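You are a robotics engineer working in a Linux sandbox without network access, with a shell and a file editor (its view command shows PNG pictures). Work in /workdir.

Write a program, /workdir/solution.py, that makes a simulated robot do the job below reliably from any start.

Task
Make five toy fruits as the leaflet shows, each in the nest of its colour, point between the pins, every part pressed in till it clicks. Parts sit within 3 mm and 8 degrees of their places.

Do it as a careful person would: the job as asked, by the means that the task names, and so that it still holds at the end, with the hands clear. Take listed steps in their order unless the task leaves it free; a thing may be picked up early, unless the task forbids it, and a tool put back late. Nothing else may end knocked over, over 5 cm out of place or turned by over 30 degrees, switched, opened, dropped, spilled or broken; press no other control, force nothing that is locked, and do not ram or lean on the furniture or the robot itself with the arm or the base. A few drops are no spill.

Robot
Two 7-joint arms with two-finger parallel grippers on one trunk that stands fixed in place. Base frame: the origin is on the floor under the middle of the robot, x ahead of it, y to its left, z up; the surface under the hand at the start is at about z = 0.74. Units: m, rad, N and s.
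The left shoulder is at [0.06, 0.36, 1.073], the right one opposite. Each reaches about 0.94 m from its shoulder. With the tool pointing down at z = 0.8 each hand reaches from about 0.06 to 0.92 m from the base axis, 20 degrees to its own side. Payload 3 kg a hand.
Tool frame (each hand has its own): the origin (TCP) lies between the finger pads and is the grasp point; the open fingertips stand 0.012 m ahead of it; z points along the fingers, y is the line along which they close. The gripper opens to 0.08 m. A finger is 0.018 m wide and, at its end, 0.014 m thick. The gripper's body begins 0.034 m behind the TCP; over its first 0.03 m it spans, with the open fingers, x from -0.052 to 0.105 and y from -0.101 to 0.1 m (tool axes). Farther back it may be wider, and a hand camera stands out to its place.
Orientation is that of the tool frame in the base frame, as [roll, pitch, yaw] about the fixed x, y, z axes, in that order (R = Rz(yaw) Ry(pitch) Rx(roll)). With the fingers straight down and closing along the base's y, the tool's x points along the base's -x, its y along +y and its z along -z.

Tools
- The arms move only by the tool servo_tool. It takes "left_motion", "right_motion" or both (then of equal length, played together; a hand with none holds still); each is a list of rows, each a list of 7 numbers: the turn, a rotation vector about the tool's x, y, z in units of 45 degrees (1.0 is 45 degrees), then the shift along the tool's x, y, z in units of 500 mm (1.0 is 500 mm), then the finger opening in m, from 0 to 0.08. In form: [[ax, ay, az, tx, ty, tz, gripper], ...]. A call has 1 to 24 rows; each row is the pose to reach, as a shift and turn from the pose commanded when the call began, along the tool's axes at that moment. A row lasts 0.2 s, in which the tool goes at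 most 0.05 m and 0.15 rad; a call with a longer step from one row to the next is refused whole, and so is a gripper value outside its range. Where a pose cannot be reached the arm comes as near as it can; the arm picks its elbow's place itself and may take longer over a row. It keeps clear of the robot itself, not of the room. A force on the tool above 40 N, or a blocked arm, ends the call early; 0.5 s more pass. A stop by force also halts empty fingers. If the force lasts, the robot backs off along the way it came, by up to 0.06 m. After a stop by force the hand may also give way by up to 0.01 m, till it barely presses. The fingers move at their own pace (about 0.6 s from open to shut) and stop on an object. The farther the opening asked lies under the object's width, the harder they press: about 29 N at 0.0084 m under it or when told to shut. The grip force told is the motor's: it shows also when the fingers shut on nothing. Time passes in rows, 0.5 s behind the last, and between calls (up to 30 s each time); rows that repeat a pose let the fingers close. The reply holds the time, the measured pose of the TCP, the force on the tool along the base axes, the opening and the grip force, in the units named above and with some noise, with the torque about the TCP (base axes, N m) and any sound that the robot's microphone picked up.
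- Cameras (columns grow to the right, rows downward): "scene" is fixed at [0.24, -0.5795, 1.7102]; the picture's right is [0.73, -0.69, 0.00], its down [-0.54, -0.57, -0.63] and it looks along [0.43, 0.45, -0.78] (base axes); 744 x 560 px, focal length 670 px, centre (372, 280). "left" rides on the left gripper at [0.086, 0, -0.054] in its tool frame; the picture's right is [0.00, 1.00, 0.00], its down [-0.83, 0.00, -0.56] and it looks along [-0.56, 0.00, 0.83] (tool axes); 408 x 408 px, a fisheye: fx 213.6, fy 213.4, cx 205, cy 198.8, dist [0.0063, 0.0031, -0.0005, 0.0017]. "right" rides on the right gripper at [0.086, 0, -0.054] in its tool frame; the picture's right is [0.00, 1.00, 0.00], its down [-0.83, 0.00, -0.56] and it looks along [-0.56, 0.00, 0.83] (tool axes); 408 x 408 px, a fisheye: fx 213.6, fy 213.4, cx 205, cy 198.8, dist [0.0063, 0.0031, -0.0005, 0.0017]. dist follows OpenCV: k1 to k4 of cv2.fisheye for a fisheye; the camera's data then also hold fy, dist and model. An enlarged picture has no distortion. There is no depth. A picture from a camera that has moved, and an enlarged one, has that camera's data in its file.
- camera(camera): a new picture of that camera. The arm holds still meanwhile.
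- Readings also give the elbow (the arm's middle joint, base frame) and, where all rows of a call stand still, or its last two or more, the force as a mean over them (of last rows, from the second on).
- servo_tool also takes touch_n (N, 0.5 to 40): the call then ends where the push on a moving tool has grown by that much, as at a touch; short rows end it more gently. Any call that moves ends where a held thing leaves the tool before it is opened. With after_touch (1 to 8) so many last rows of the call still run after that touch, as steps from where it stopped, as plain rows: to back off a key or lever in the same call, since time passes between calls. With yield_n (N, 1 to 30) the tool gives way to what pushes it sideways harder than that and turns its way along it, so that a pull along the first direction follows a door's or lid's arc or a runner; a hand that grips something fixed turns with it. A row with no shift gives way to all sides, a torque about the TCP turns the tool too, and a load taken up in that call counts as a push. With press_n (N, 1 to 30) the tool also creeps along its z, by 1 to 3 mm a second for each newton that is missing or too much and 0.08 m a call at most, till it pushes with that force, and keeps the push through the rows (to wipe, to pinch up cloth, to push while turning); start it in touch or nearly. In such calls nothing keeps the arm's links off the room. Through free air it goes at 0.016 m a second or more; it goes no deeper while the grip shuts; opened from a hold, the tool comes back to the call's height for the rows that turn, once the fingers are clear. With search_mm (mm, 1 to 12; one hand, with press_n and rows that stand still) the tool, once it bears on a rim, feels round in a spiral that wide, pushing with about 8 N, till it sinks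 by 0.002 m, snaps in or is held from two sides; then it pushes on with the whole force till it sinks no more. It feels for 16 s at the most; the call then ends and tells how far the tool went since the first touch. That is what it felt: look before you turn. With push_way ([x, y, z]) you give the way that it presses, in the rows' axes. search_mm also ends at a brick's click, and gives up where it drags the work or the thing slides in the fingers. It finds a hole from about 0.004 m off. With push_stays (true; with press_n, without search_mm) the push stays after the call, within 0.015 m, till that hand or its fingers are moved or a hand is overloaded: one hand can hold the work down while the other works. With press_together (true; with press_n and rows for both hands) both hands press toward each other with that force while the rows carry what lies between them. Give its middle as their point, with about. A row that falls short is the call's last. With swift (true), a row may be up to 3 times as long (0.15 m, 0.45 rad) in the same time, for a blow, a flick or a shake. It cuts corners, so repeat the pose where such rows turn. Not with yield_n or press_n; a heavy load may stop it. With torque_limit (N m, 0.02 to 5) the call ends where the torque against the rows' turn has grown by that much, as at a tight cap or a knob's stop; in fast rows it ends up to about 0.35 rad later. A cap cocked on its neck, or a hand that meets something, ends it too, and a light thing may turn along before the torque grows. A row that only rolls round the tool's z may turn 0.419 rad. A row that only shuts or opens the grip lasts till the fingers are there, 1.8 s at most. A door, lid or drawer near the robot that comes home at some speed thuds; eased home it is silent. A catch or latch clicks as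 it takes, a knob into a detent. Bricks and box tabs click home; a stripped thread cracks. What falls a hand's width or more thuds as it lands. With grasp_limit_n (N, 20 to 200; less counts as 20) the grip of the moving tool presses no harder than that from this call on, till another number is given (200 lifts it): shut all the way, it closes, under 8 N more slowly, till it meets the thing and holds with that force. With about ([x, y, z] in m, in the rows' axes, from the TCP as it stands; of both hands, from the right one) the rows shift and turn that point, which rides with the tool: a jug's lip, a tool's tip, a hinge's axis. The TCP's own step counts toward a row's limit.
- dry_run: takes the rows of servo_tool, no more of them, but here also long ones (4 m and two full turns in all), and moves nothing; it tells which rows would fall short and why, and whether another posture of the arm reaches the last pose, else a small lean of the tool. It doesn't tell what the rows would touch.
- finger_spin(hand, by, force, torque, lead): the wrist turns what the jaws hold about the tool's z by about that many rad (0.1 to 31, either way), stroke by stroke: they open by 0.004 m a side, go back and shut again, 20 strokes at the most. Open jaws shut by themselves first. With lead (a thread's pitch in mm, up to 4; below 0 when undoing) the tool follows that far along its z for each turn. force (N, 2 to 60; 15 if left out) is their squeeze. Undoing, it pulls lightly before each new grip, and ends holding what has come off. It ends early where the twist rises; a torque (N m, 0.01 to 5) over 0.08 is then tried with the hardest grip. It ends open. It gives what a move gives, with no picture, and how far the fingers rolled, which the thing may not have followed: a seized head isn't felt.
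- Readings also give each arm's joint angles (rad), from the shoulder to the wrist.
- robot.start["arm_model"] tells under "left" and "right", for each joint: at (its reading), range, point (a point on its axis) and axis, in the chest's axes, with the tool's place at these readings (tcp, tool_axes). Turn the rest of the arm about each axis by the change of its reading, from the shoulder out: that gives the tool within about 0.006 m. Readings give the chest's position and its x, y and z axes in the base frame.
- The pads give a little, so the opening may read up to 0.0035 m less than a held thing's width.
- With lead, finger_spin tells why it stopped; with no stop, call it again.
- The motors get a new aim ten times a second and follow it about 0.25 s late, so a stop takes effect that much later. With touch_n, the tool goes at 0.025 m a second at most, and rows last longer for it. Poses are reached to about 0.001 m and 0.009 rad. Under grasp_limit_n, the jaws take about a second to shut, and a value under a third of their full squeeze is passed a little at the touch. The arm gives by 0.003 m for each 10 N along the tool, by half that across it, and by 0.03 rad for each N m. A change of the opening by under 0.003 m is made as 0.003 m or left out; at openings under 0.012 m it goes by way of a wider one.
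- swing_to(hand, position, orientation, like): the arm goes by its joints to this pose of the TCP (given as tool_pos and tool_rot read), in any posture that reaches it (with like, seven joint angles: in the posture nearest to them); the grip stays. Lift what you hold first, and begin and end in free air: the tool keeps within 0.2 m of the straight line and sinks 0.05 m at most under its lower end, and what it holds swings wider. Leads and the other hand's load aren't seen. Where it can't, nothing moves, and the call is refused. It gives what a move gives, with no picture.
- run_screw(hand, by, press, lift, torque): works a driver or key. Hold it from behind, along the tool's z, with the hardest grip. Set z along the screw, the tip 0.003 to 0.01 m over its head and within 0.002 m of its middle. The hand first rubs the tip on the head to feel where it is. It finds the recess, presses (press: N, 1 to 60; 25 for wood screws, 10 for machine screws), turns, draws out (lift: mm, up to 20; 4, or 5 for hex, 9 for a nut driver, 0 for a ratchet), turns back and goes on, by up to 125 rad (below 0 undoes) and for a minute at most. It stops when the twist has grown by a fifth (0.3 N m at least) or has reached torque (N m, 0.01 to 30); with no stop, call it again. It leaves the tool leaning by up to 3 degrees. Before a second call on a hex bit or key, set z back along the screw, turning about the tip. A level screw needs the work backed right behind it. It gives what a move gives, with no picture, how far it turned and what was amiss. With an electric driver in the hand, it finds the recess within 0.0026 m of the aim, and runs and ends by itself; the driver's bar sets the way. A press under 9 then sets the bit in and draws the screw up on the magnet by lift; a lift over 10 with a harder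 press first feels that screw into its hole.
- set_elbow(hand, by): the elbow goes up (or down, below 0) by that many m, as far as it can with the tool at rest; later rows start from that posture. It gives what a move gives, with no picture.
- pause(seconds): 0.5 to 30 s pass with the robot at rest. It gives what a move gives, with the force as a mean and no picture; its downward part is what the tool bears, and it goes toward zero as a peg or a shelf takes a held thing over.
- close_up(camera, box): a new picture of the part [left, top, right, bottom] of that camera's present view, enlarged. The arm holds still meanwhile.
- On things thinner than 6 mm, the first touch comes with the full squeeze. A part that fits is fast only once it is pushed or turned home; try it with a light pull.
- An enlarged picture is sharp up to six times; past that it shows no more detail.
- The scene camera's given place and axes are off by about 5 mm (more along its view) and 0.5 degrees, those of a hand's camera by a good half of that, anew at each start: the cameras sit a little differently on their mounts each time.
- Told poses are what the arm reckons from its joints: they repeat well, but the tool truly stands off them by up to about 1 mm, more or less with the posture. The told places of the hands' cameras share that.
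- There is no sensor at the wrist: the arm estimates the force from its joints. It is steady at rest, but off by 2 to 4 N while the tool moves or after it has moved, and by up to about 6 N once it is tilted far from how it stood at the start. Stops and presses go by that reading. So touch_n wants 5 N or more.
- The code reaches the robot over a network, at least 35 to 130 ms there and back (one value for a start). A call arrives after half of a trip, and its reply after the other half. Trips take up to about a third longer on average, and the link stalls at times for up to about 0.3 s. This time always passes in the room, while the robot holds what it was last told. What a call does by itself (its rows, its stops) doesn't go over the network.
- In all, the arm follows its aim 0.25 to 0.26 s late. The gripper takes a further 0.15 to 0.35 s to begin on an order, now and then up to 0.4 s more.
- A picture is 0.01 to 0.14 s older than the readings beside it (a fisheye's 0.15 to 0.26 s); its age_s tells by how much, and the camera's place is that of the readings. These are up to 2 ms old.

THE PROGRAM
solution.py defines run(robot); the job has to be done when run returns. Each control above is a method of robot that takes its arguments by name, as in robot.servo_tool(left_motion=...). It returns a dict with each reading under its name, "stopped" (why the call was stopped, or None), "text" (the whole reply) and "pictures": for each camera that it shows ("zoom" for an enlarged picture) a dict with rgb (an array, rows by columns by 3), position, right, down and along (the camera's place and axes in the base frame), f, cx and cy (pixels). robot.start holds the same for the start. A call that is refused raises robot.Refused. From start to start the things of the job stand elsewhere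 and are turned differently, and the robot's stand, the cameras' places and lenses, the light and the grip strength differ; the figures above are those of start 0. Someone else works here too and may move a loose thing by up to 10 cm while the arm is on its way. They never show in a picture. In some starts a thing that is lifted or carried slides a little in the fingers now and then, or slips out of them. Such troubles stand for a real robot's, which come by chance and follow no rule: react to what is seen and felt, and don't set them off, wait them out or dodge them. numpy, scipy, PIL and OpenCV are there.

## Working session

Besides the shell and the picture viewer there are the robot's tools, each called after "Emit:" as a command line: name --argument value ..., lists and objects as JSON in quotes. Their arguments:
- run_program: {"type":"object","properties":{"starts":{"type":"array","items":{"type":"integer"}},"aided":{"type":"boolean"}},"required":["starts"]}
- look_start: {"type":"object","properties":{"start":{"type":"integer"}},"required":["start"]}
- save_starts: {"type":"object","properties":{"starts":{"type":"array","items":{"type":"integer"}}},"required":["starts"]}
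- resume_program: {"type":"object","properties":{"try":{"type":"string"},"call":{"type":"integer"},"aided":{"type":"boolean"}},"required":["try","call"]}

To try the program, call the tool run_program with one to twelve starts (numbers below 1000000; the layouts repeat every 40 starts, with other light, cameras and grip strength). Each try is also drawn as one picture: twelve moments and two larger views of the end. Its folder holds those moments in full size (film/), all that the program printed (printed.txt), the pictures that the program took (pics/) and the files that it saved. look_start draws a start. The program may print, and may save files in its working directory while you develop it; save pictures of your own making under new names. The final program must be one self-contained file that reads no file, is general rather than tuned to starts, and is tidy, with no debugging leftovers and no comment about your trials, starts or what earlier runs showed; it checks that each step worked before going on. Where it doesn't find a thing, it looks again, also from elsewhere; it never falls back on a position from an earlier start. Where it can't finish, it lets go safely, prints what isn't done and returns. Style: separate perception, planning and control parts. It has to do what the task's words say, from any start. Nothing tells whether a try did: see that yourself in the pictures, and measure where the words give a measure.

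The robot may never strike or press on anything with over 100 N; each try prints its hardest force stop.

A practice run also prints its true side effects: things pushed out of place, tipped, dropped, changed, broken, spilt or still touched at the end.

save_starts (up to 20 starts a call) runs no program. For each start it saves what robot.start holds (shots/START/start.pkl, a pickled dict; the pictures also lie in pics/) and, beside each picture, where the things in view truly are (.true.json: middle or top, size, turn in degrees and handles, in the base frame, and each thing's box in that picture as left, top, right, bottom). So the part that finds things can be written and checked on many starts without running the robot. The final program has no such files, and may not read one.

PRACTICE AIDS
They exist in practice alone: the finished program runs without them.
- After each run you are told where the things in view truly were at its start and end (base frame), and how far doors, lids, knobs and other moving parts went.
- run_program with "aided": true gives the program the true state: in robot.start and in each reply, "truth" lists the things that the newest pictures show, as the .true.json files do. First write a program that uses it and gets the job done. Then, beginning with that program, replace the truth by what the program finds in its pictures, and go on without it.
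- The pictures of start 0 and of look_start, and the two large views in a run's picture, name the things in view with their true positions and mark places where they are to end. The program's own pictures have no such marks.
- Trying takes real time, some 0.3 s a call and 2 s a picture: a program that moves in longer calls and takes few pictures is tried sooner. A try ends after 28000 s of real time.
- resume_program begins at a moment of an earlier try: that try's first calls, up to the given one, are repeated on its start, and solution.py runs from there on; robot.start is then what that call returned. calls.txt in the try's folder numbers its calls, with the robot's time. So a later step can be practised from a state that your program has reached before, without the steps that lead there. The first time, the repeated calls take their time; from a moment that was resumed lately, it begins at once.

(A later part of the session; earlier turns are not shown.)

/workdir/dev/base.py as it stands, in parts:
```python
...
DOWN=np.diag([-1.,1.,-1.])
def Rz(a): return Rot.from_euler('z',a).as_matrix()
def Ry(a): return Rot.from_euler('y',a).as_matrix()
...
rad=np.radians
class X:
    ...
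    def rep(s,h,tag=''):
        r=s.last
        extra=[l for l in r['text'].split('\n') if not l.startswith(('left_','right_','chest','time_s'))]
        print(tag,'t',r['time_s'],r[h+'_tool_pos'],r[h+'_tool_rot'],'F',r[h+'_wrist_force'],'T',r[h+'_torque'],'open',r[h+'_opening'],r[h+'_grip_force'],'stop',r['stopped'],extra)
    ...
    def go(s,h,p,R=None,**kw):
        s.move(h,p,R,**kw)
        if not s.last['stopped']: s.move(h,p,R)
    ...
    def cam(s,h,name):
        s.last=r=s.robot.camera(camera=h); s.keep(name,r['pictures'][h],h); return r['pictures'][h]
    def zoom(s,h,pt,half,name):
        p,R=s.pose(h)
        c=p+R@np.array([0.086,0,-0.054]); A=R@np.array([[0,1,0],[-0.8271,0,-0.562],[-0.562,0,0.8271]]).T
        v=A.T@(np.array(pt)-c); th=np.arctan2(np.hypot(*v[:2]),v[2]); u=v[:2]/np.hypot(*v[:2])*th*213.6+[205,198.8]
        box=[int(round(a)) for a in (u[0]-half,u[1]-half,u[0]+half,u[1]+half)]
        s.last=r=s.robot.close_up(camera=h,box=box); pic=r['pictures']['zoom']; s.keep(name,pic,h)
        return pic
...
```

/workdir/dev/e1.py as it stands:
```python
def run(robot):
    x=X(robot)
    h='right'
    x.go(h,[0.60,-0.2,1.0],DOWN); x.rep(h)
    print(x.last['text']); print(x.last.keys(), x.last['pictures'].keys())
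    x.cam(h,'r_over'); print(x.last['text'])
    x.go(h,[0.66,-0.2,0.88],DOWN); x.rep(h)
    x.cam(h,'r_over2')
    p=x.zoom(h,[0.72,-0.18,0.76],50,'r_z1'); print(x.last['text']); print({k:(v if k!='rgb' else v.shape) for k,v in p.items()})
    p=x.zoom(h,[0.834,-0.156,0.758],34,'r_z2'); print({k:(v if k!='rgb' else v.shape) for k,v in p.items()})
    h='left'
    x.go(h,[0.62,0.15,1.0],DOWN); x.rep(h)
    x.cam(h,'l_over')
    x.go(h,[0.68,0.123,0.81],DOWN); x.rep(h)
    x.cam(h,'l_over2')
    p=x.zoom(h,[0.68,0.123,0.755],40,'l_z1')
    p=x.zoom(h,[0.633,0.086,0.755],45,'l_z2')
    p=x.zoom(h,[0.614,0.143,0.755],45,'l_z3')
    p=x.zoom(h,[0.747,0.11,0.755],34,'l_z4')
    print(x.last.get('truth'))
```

Emit:
run_program --starts '[0]' --aided true

```text
start 0: the program crashed; ended at 4 s after 3 calls; force stops 0; side effects: none; picture: runs/003_start0/film.png
truly, at the start (base frame, m): orange back shell middle [0.614, 0.143, 0.752], turned -50.0 degrees; dark leaf sprig middle [0.813, -0.034, 0.758], turned -76.0 degrees; orange face shell middle [0.836, -0.474, 0.768], turned -118.0 degrees; yellow back shell middle [0.747, 0.11, 0.752], turned -90.0 degrees; dark leaf sprig middle [0.823, -0.094, 0.758], turned -87.0 degrees; yellow face shell middle [0.895, -0.51, 0.768], turned -63.0 degrees; red back shell middle [0.633, 0.086, 0.752], turned -5.0 degrees; dark leaf sprig middle [0.834, -0.156, 0.758], turned -78.0 degrees; red face shell middle [0.774, -0.461, 0.768], turned -88.0 degrees; purple back shell middle [0.719, 0.169, 0.752], turned 85.0 degrees; dark leaf sprig middle [0.844, -0.218, 0.758], turned -72.0 degrees; purple face shell middle [0.775, -0.529, 0.768], turned -148.0 degrees; green back shell middle [0.68, 0.123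, 0.752], turned -135.0 degrees; dark leaf sprig middle [0.854, -0.278, 0.758], turned -83.0 degrees; green face shell middle [0.839, -0.537, 0.768], turned -83.0 degrees; small steel tray middle [0.676, 0.125, 0.747], turned 15.0 degrees
truly, at the end (base frame, m): orange back shell middle [0.614, 0.143, 0.752], turned -50.0 degrees; dark leaf sprig middle [0.813, -0.034, 0.758], turned -76.0 degrees; orange face shell middle [0.836, -0.474, 0.768], turned -118.0 degrees; yellow back shell middle [0.747, 0.11, 0.752], turned -90.0 degrees; dark leaf sprig middle [0.823, -0.094, 0.758], turned -87.0 degrees; yellow face shell middle [0.895, -0.51, 0.768], turned -63.0 degrees; red back shell middle [0.633, 0.086, 0.752], turned -5.0 degrees; dark leaf sprig middle [0.834, -0.156, 0.758], turned -78.0 degrees; red face shell middle [0.774, -0.461, 0.768], turned -88.0 degrees; purple back shell middle [0.719, 0.169, 0.752], turned 85.0 degrees; dark leaf sprig middle [0.844, -0.218, 0.758], turned -72.0 degrees; purple face shell middle [0.775, -0.529, 0.768], turned -148.0 degrees; green back shell middle [0.68, 0.123, 0.752], turned -135.0 degrees; dark leaf sprig middle [0.854, -0.278, 0.758], turned -83.0 degrees; green face shell middle [0.839, -0.537, 0.768], turned -83.0 degrees; sprig rest middle [0.833, -0.156, 0.748], turned -80.0 degrees
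 t 4.1 [0.6001, -0.2009, 0.9996] [3.142, 0.0, -3.14] F [0.9, 2.4, 1.2] T [-0.18, 0.0, -0.03] open 0.08 0.1 stop None ["right joints allow a turn about the tool's z of: [1.745, -4.538]"]
time_s: 4.1
left_tool_pos: [0.6125, 0.319, 1.0778]
left_tool_rot: [-3.141, 0.0, 3.142]
left_wrist_force: [0.8, -0.4, 0.8]
left_torque: [0.08, 0.23, 0.03]
left_opening: 0.08
left_grip_force: 0.1
left_joint angles: [0.075, 0.014, -0.002, 2.033, 0.0, 1.093, 0.073]
left_elbow: [0.1472, 0.3538, 1.388]
right_tool_pos: [0.6001, -0.2009, 0.9996]
right_tool_rot: [3.142, 0.0, -3.14]
right_wrist_force: [0.9, 2.4, 1.2]
right_torque: [-0.18, 0.0, -0.03]
right_opening: 0.08
right_grip_force: 0.1
right_joint angles: [-0.222, 0.143, 0.52, 2.105, -0.089, 0.915, 0.347]
right_elbow: [0.1823, -0.3449, 1.376]
right joints allow a turn about the tool's z of: [1.745, -4.538]
chest position: [0.0001, -0.0002, 1.073]
chest axes: [[1.0, 0.0, 0.0], [0.0, 1.0, 0.0], [0.0, 0.0, 1.0]]
dict_keys(['stopped', 'text', 'time_s', 'left_tool_pos', 'left_tool_rot', 'left_wrist_force', 'left_torque', 'left_opening', 'left_grip_force', 'left_joint angles', 'left_elbow', 'right_tool_pos', 'right_tool_rot', 'right_wrist_force', 'right_torque', 'right_opening', 'right_grip_force', 'right_joint angles', 'right_elbow', "right joints allow a turn about the tool's z of", 'chest position', 'chest axes', 'truth', 'pictures']) dict_keys([])
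taken
Traceback (most recent call last):
  File "solution.py", line 68, in run
    x.go(h,[0.66,-0.2,0.88],DOWN); x.rep(h)
    ~~~~^^^^^^^^^^^^^^^^^^^^^^^^^
  File "solution.py", line 33, in go
    s.move(h,p,R,**kw)
    ~~~~~~^^^^^^^^^^^^
  File "solution.py", line 23, in move
    p0,R0=s.pose(h)
          ~~~~~~^^^
  File "solution.py", line 14, in pose
    return np.array(s.last[h+'_tool_pos']),Rot.from_euler('xyz',s.last[h+'_tool_rot']).as_matrix()
                    ~~~~~~^^^^^^^^^^^^^^^
KeyError: 'right_tool_pos'
```

```bash
cd /workdir && sed -i "s/s.last=r=s.robot.camera/r=s.robot.camera/; s/s.last=r=s.robot.close_up/r=s.robot.close_up/" dev/base.py && sed -i "s/; print(x.last\['text'\])//; /print(x.last\['text'\]); print(x.last.keys/d; /x.last.get/d" dev/e1.py && cat dev/base.py dev/e1.py > solution.py
```

```text
(no output)
```

Emit:
run_program --starts '[0]'

```text
start 0: the program ran to its end; ended at 14 s after 18 calls; force stops 0; side effects: none; picture: runs/004_start0/film.png
truly, at the start (base frame, m): orange back shell middle [0.614, 0.143, 0.752], turned -50.0 degrees; dark leaf sprig middle [0.813, -0.034, 0.758], turned -76.0 degrees; orange face shell middle [0.836, -0.474, 0.768], turned -118.0 degrees; yellow back shell middle [0.747, 0.11, 0.752], turned -90.0 degrees; dark leaf sprig middle [0.823, -0.094, 0.758], turned -87.0 degrees; yellow face shell middle [0.895, -0.51, 0.768], turned -63.0 degrees; red back shell middle [0.633, 0.086, 0.752], turned -5.0 degrees; dark leaf sprig middle [0.834, -0.156, 0.758], turned -78.0 degrees; red face shell middle [0.774, -0.461, 0.768], turned -88.0 degrees; purple back shell middle [0.719, 0.169, 0.752], turned 85.0 degrees; dark leaf sprig middle [0.844, -0.218, 0.758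], turned -72.0 degrees; purple face shell middle [0.775, -0.529, 0.768], turned -148.0 degrees; green back shell middle [0.68, 0.123, 0.752], turned -135.0 degrees; dark leaf sprig middle [0.854, -0.278, 0.758], turned -83.0 degrees; green face shell middle [0.839, -0.537, 0.768], turned -83.0 degrees; small steel tray middle [0.676, 0.125, 0.747], turned 15.0 degrees
truly, at the end (base frame, m): orange back shell middle [0.614, 0.143, 0.752], turned -50.0 degrees; dark leaf sprig middle [0.813, -0.034, 0.758], turned -76.0 degrees; orange face shell middle [0.836, -0.474, 0.768], turned -118.0 degrees; yellow back shell middle [0.747, 0.11, 0.752], turned -90.0 degrees; dark leaf sprig middle [0.823, -0.094, 0.758], turned -87.0 degrees; yellow face shell middle [0.895, -0.51, 0.768], turned -63.0 degrees; red back shell middle [0.633, 0.086, 0.752], turned -5.0 degrees; dark leaf sprig middle [0.834, -0.156, 0.758], turned -78.0 degrees; red face shell middle [0.774, -0.461, 0.768], turned -88.0 degrees; purple back shell middle [0.719, 0.169, 0.752], turned 85.0 degrees; dark leaf sprig middle [0.844, -0.218, 0.758], turned -72.0 degrees; purple face shell middle [0.775, -0.529, 0.768], turned -148.0 degrees; green back shell middle [0.68, 0.123, 0.752], turned -135.0 degrees; dark leaf sprig middle [0.854, -0.278, 0.758], turned -83.0 degrees; green face shell middle [0.839, -0.537, 0.768], turned -83.0 degrees; small steel tray middle [0.676, 0.125, 0.747], turned 15.0 degrees
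 t 4.1 [0.5999, -0.1998, 0.9998] [3.142, 0.0, -3.14] F [1.0, 1.8, 1.4] T [-0.1, 0.04, 0.02] open 0.08 0.1 stop None ["right joints allow a turn about the tool's z of: [1.745, -4.538]"]
 t 6.6 [0.6602, -0.1991, 0.8812] [-3.142, 0.0, 3.135] F [1.2, 0.4, -0.5] T [0.0, 0.01, -0.03] open 0.08 0.1 stop None ["right joints allow a turn about the tool's z of: [2.443, -4.538]"]
{'position': array([ 0.5738, -0.1979,  0.935 ]), 'right': array([ 0.0075,  1.    , -0.0001]), 'down': array([ 0.8274, -0.0061,  0.5616]), 'along': array([ 0.5616, -0.0043, -0.8274]), 'f': 818.0, 'cx': 127.9, 'cy': 118.5, 'age_s': 0.201, 'rgb': (408, 408, 3)}
{'position': array([ 0.5738, -0.1979,  0.9349]), 'right': array([ 0.0075,  1.    , -0.0001]), 'down': array([ 0.8274, -0.0061,  0.5616]), 'along': array([ 0.5616, -0.0043, -0.8275]), 'f': 1043.6, 'cx': 30.6, 'cy': -224.7, 'age_s': 0.192, 'rgb': (408, 408, 3)}
 t 10.1 [0.6197, 0.15, 0.9996] [-3.141, 0.0, 3.142] F [0.9, 0.0, 0.1] T [0.05, 0.26, 0.01] open 0.08 0.0 stop None ["left joints allow a turn about the tool's z of: [4.538, -1.745]"]
 t 13.1 [0.6805, 0.1226, 0.8098] [-3.141, 0.0, 3.142] F [0.6, 0.2, 0.2] T [0.02, 0.18, -0.11] open 0.08 0.1 stop None ["left joints allow a turn about the tool's z of: [4.538, -2.269]"]
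```

```bash
cd /workdir && cat > dev/mont.py <<'EOF'
import sys, numpy as np
from PIL import Image, ImageDraw
def mont(files,out,cols=4,size=None):
    ims=[Image.open(f).convert('RGB') for f in files]
    w,h=size or ims[0].size
    rows=(len(ims)+cols-1)//cols
    M=Image.new('RGB',(w*cols,h*rows))
    for i,(im,f) in enumerate(zip(ims,files)):
        im=im.resize((w,h),Image.BICUBIC) if im.size!=(w,h) else im
        ImageDraw.Draw(im).text((2,2),f.split('/')[-1],fill=(255,255,0))
        M.paste(im,((i%cols)*w,(i//cols)*h))
    M.save(out)
if __name__=='__main__':
    mont(sys.argv[3:],sys.argv[1],int(sys.argv[2]))
EOF
python3 dev/mont.py /tmp/a.png 4 runs/004_start0/[rl]_*.png
```

```text
(no output)
```

View /tmp/a.png

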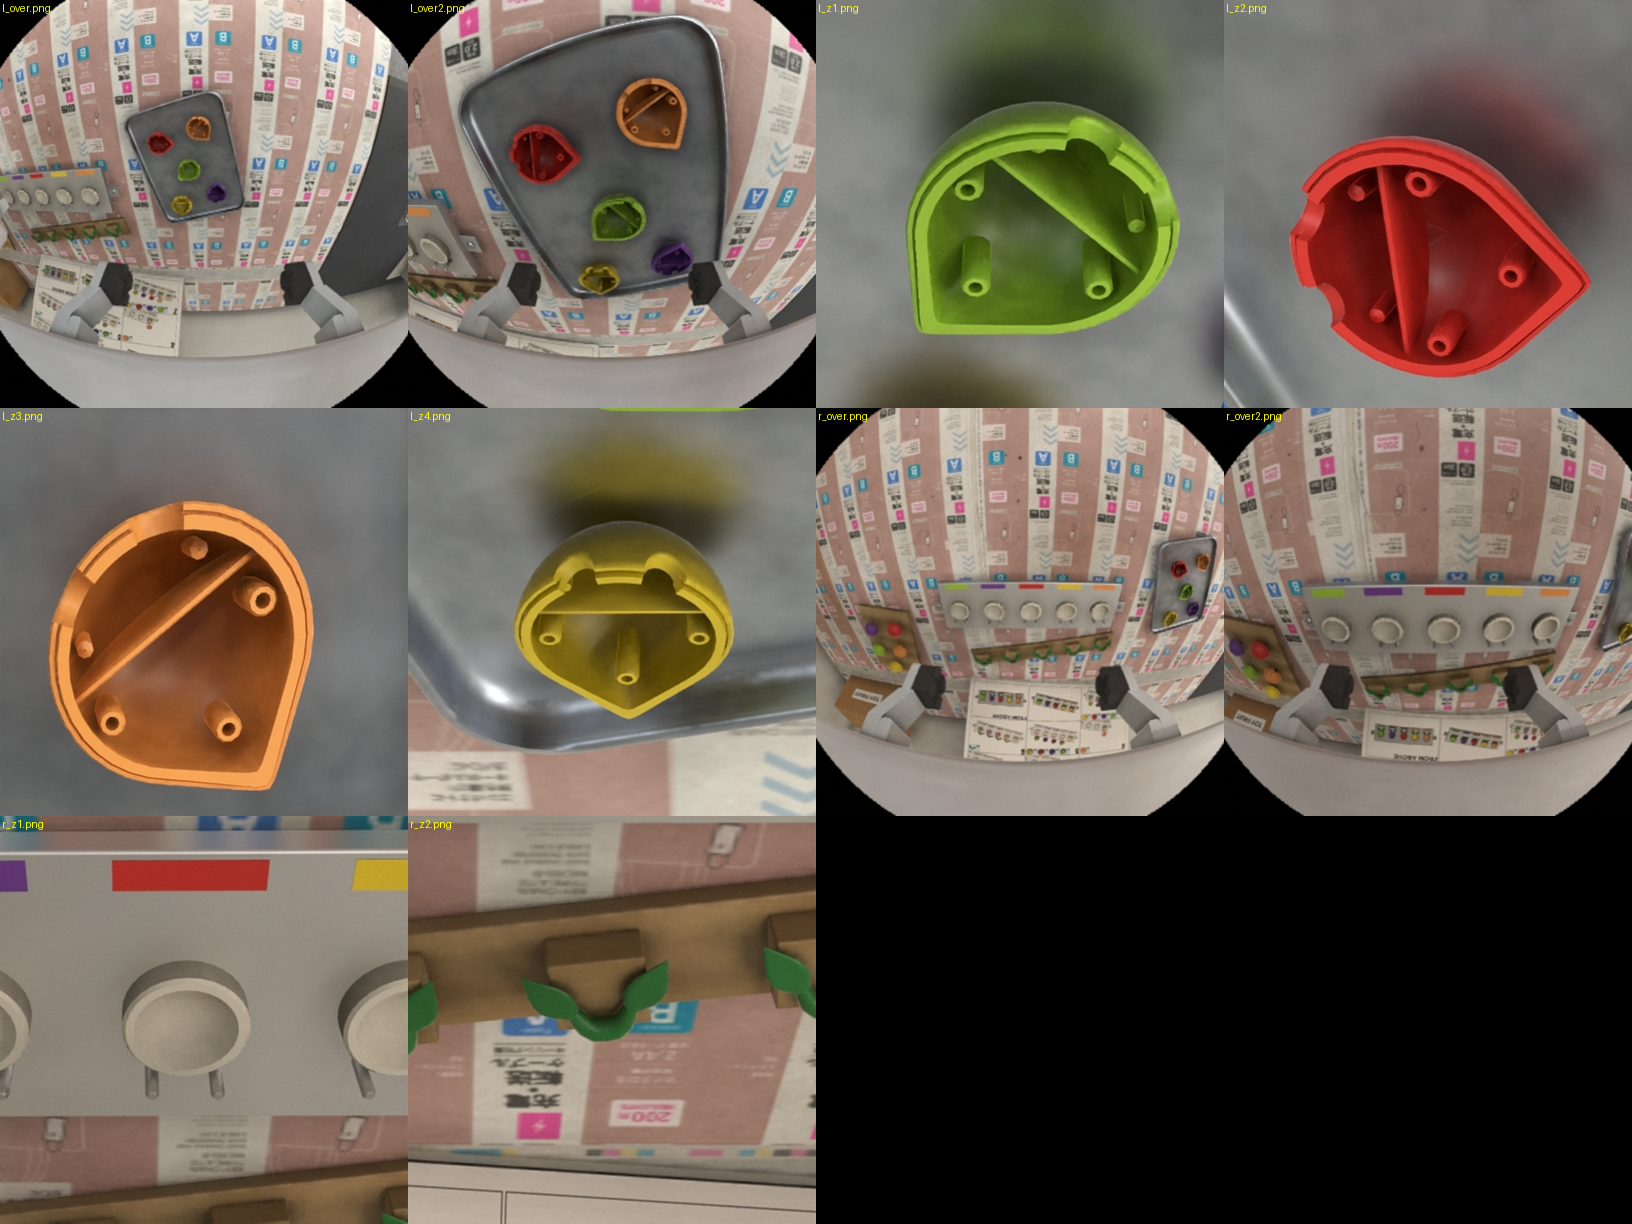

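```bash
cd /workdir && cat > /tmp/m.py <<'EOF'
import pickle, numpy as np
np.set_printoptions(precision=3,suppress=True)
D={0:[(411,200),(562,333),(371,308),(478,397)],1:[(343,200),(539,268)],4:[(196,366),(321,189),None,(406,197)],14:[(181,403),(321,210),(419,346),(479,232)],16:[(316,331),(462,248),(387,371),(500,309)],
9:[(162,334),(288,152),(328,305),(397,181)],10:[(181,317),(351,167),(332,368),(438,265)],11:[(314,182),(491,125),(357,281),(467,242)],12:[(275,156),(514,113),(306,303),(452,255)],13:[(459,182),(650,337),(345,212),(431,319)],17:[(419,252),(585,414),(311,273),(373,375)],19:[(392,246),(652,357),(274,326),(427,405)],
5:[(360,175),(533,287),(303,274),(427,368)],8:[(127,394),(273,205),(351,349),(394,233)],2:[(412,190),(645,315),(311,257),(464,327)],18:[(325,251),(450,231),(336,274),(418,273)],6:[(107,385),(343,300),(323,359),(440,308)]}
def ray(c,u): return c['along']+c['right']*(u[0]-c['cx'])/c['f']+c['down']*(u[1]-c['cy'])/c['f']
for i,P in sorted(D.items()):
    c=pickle.load(open(f'shots/{i}/start.pkl','rb'))['pictures']['scene']
    o=[]
    for k,u in enumerate(P):
        if u is None: o.append(None); continue
        d=ray(c,u); z=0.74 if k<2 else 0.762
        o.append((c['position']+d*(z-c['position'][2])/d[2])[:2])
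    print(i,*o)
    top={0:[(478,63),(665,188)],4:[(66,235),(234,52)],16:[(228,132),(397,97)]}.get(i)
    if top:
        for u,b in zip(top,o):
            d=ray(c,u); e=o[1]-o[0]; e=np.r_[e,0]; t=(np.r_[b,0]-c['position'])@e/(d@e); print('   top',c['position']+t*d)
EOF
python3 /tmp/m.py
```

```text
0 [0.976 0.083] [ 0.933 -0.328] [ 0.717 -0.072] [ 0.72  -0.316]
   top [1.118 0.068 1.003]
   top [ 1.075 -0.343  1.003]
1 [0.873 0.049] [ 0.93  -0.358]
2 [ 0.931 -0.008] [ 0.861 -0.423] [ 0.674 -0.015] [ 0.678 -0.258]
4 [0.89  0.174] [ 0.845 -0.243] None [ 0.682 -0.265]
   top [1.046 0.157 1.004]
   top [ 0.99  -0.258  1.011]
5 [0.926 0.126] [ 0.92  -0.251] [ 0.681 -0.012] [ 0.682 -0.257]
6 [0.8   0.187] [ 0.79  -0.218] [0.622 0.013] [ 0.617 -0.227]
8 [0.885 0.116] [ 0.841 -0.303] [ 0.628 -0.005] [ 0.627 -0.252]
9 [0.938 0.11 ] [ 0.937 -0.269] [ 0.74  -0.016] [ 0.741 -0.266]
10 [0.967 0.112] [ 0.99  -0.305] [0.72 0.04] [ 0.721 -0.209]
11 [0.907 0.056] [ 0.904 -0.362] [0.661 0.041] [ 0.663 -0.204]
12 [0.963 0.068] [ 0.905 -0.349] [0.694 0.097] [ 0.692 -0.15 ]
13 [ 0.891 -0.093] [ 0.944 -0.492] [ 0.68  -0.063] [ 0.68  -0.305]
14 [0.969 0.129] [ 0.98  -0.288] [ 0.723 -0.062] [ 0.723 -0.314]
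16 [ 0.795 -0.121] [ 0.853 -0.551] [ 0.616 -0.068] [ 0.618 -0.316]
   top [ 0.939 -0.102  1.004]
   top [ 0.997 -0.532  1.002]
17 [ 0.827 -0.145] [ 0.881 -0.554] [ 0.617 -0.117] [ 0.619 -0.356]
18 [0.757 0.126] [ 0.846 -0.29 ] [0.634 0.084] [ 0.631 -0.155]
19 [ 0.899 -0.084] [ 0.893 -0.514] [ 0.634 -0.058] [ 0.632 -0.308]
```

```bash
cd /workdir && cat > dev/e2.py <<'EOF'
def view(x,h,pt,yaw,elev,name,size=0.027,zc=0.865,tilt=0):
    pt=np.array(pt); dz=zc-pt[2]; back=dz/np.tan(rad(elev))
    R=Rz(rad(yaw))@Ry(rad(-tilt))@DOWN
    c=pt+np.array([-back*np.cos(rad(yaw)),-back*np.sin(rad(yaw)),dz])
    x.go(h,c-R@np.array([0.086,0,-0.054]),R)
    if x.last['stopped']: x.rep(h,name)
    x.zoom(h,pt,max(30,213.6*size/np.hypot(back,dz)),name)
def run(robot):
    x=X(robot); h='right'
    x.go(h,[0.55,-0.2,0.95],DOWN)
    pt=[0.5,-0.25,0.74]
    for i,(yaw,el,tilt,zc) in enumerate([(0,56,0,0.87),(0,85,0,0.87),(90,56,0,0.87),(90,60,-25,0.9),(170,56,0,0.87),(0,35,15,0.85),(-80,56,0,0.87),(-80,80,-25,0.9)]):
        view(x,h,pt,yaw,el,'cal%d'%i,0.07,zc,tilt)
    T={'back':[0.496,0.072,0.755],'face':[0.573,-0.459,0.766],'sprig':[0.747,-0.293,0.758]}
    for k,pt in T.items():
        for yaw,els in [(-60,[80,45,28]),(0,[88,50,30,22]),(60,[60,30]),(120,[50,25])]:
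            if k=='sprig' and yaw==120: continue
            for el in els:
                view(x,h,pt,yaw,el,'%s_%d_%d'%(k,yaw,el))
    x.go(h,[0.6,-0.15,0.95],DOWN); x.cam(h,'over')
EOF
cat dev/base.py dev/e2.py > solution.py
```

```text
(no output)
```

Emit:
run_program --starts '[7]' --aided true

```text
start 7: the program crashed; ended at 7 s after 8 calls; force stops 0; side effects: none; picture: runs/005_start7/film.png
truly, at the start (base frame, m): orange back shell middle [0.506, 0.132, 0.752], turned -79.0 degrees; dark leaf sprig middle [0.779, -0.048, 0.758], turned -93.0 degrees; orange face shell middle [0.632, -0.484, 0.768], turned -130.0 degrees; yellow back shell middle [0.607, 0.039, 0.752], turned -119.0 degrees; dark leaf sprig middle [0.771, -0.108, 0.758], turned -104.0 degrees; yellow face shell middle [0.683, -0.531, 0.768], turned -75.0 degrees; red back shell middle [0.496, 0.072, 0.752], turned -34.0 degrees; dark leaf sprig middle [0.763, -0.171, 0.758], turned -95.0 degrees; red face shell middle [0.573, -0.459, 0.768], turned -100.0 degrees; purple back shell middle [0.611, 0.104, 0.752], turned 56.0 degrees; dark leaf sprig middle [0.755, -0.233, 0.758], turned -89.0 degrees; purple face shell middle [0.561, -0.526, 0.768], turned -160.0 degrees; green back shell middle [0.554, 0.083, 0.752], turned -164.0 degrees; dark leaf sprig middle [0.747, -0.293, 0.758], turned -100.0 degrees; green face shell middle [0.622, -0.546, 0.768], turned -95.0 degrees; sprig rest middle [0.763, -0.17, 0.748], turned -97.0 degrees
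truly, at the end (base frame, m): orange back shell middle [0.506, 0.132, 0.752], turned -79.0 degrees; dark leaf sprig middle [0.779, -0.048, 0.758], turned -93.0 degrees; orange face shell middle [0.632, -0.484, 0.768], turned -130.0 degrees; yellow back shell middle [0.607, 0.039, 0.752], turned -119.0 degrees; dark leaf sprig middle [0.771, -0.108, 0.758], turned -104.0 degrees; yellow face shell middle [0.683, -0.531, 0.768], turned -75.0 degrees; red back shell middle [0.496, 0.072, 0.752], turned -34.0 degrees; dark leaf sprig middle [0.763, -0.171, 0.758], turned -95.0 degrees; red face shell middle [0.573, -0.459, 0.768], turned -100.0 degrees; purple back shell middle [0.611, 0.104, 0.752], turned 56.0 degrees; dark leaf sprig middle [0.755, -0.233, 0.758], turned -89.0 degrees; purple face shell middle [0.561, -0.526, 0.768], turned -160.0 degrees; green back shell middle [0.554, 0.083, 0.752], turned -164.0 degrees; dark leaf sprig middle [0.747, -0.293, 0.758], turned -100.0 degrees; green face shell middle [0.622, -0.546, 0.768], turned -95.0 degrees; sprig rest middle [0.763, -0.17, 0.748], turned -97.0 degrees
Traceback (most recent call last):
  File "solution.py", line 74, in run
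    view(x,h,pt,yaw,el,'cal%d'%i,0.07,zc,tilt)
    ~~~~^^^^^^^^^^^^^^^^^^^^^^^^^^^^^^^^^^^^^^
  File "solution.py", line 68, in view
    x.zoom(h,pt,max(30,213.6*size/np.hypot(back,dz)),name)
    ~~~~~~^^^^^^^^^^^^^^^^^^^^^^^^^^^^^^^^^^^^^^^^^^^^^^^^
  File "solution.py", line 49, in zoom
    r=s.robot.close_up(camera=h,box=box); pic=r['pictures']['zoom']; s.keep(name,pic,h)
Refused: -25 is not a number from 0 to 408
```

```bash
cd /workdir && python3 - <<'EOF'
s=open('dev/base.py').read()
s=s.replace("box=[int(round(a)) for a in (u[0]-half,u[1]-half,u[0]+half,u[1]+half)]","half=min(half,u.min(),408-u.max()); box=[int(round(a)) for a in (u[0]-half,u[1]-half,u[0]+half,u[1]+half)]")
open('dev/base.py','w').write(s)
EOF
cat dev/base.py dev/e2.py > solution.py
```

```text
(no output)
```

Emit:
run_program --starts '[7]' --aided true

```text
start 7: the program ran to its end; ended at 129 s after 122 calls; force stops 0; side effects: none; picture: runs/006_start7/film.png
truly, at the start (base frame, m): orange back shell middle [0.506, 0.132, 0.752], turned -79.0 degrees; dark leaf sprig middle [0.779, -0.048, 0.758], turned -93.0 degrees; orange face shell middle [0.632, -0.484, 0.768], turned -130.0 degrees; yellow back shell middle [0.607, 0.039, 0.752], turned -119.0 degrees; dark leaf sprig middle [0.771, -0.108, 0.758], turned -104.0 degrees; yellow face shell middle [0.683, -0.531, 0.768], turned -75.0 degrees; red back shell middle [0.496, 0.072, 0.752], turned -34.0 degrees; dark leaf sprig middle [0.763, -0.171, 0.758], turned -95.0 degrees; red face shell middle [0.573, -0.459, 0.768], turned -100.0 degrees; purple back shell middle [0.611, 0.104, 0.752], turned 56.0 degrees; dark leaf sprig middle [0.755, -0.233, 0.758], turned -89.0 degrees; purple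 face shell middle [0.561, -0.526, 0.768], turned -160.0 degrees; green back shell middle [0.554, 0.083, 0.752], turned -164.0 degrees; dark leaf sprig middle [0.747, -0.293, 0.758], turned -100.0 degrees; green face shell middle [0.622, -0.546, 0.768], turned -95.0 degrees; sprig rest middle [0.763, -0.17, 0.748], turned -97.0 degrees
truly, at the end (base frame, m): orange back shell middle [0.506, 0.132, 0.752], turned -79.0 degrees; dark leaf sprig middle [0.779, -0.048, 0.758], turned -93.0 degrees; orange face shell middle [0.632, -0.484, 0.768], turned -130.0 degrees; yellow back shell middle [0.607, 0.039, 0.752], turned -119.0 degrees; dark leaf sprig middle [0.771, -0.108, 0.758], turned -104.0 degrees; yellow face shell middle [0.683, -0.531, 0.768], turned -75.0 degrees; red back shell middle [0.496, 0.072, 0.752], turned -34.0 degrees; dark leaf sprig middle [0.763, -0.171, 0.758], turned -95.0 degrees; red face shell middle [0.573, -0.459, 0.768], turned -100.0 degrees; purple back shell middle [0.611, 0.104, 0.752], turned 56.0 degrees; dark leaf sprig middle [0.755, -0.233, 0.758], turned -89.0 degrees; purple face shell middle [0.561, -0.526, 0.768], turned -160.0 degrees; green back shell middle [0.554, 0.083, 0.752], turned -164.0 degrees; dark leaf sprig middle [0.747, -0.293, 0.758], turned -100.0 degrees; green face shell middle [0.622, -0.546, 0.768], turned -95.0 degrees; sprig rest middle [0.763, -0.17, 0.748], turned -97.0 degrees
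```

```bash
cd /workdir; python3 dev/mont.py /tmp/a.png 4 runs/006_start7/{face,sprig}_*.png; python3 dev/mont.py /tmp/b.png 4 runs/006_start7/{cal,over,back_}*.png
```

```text
(no output)
```

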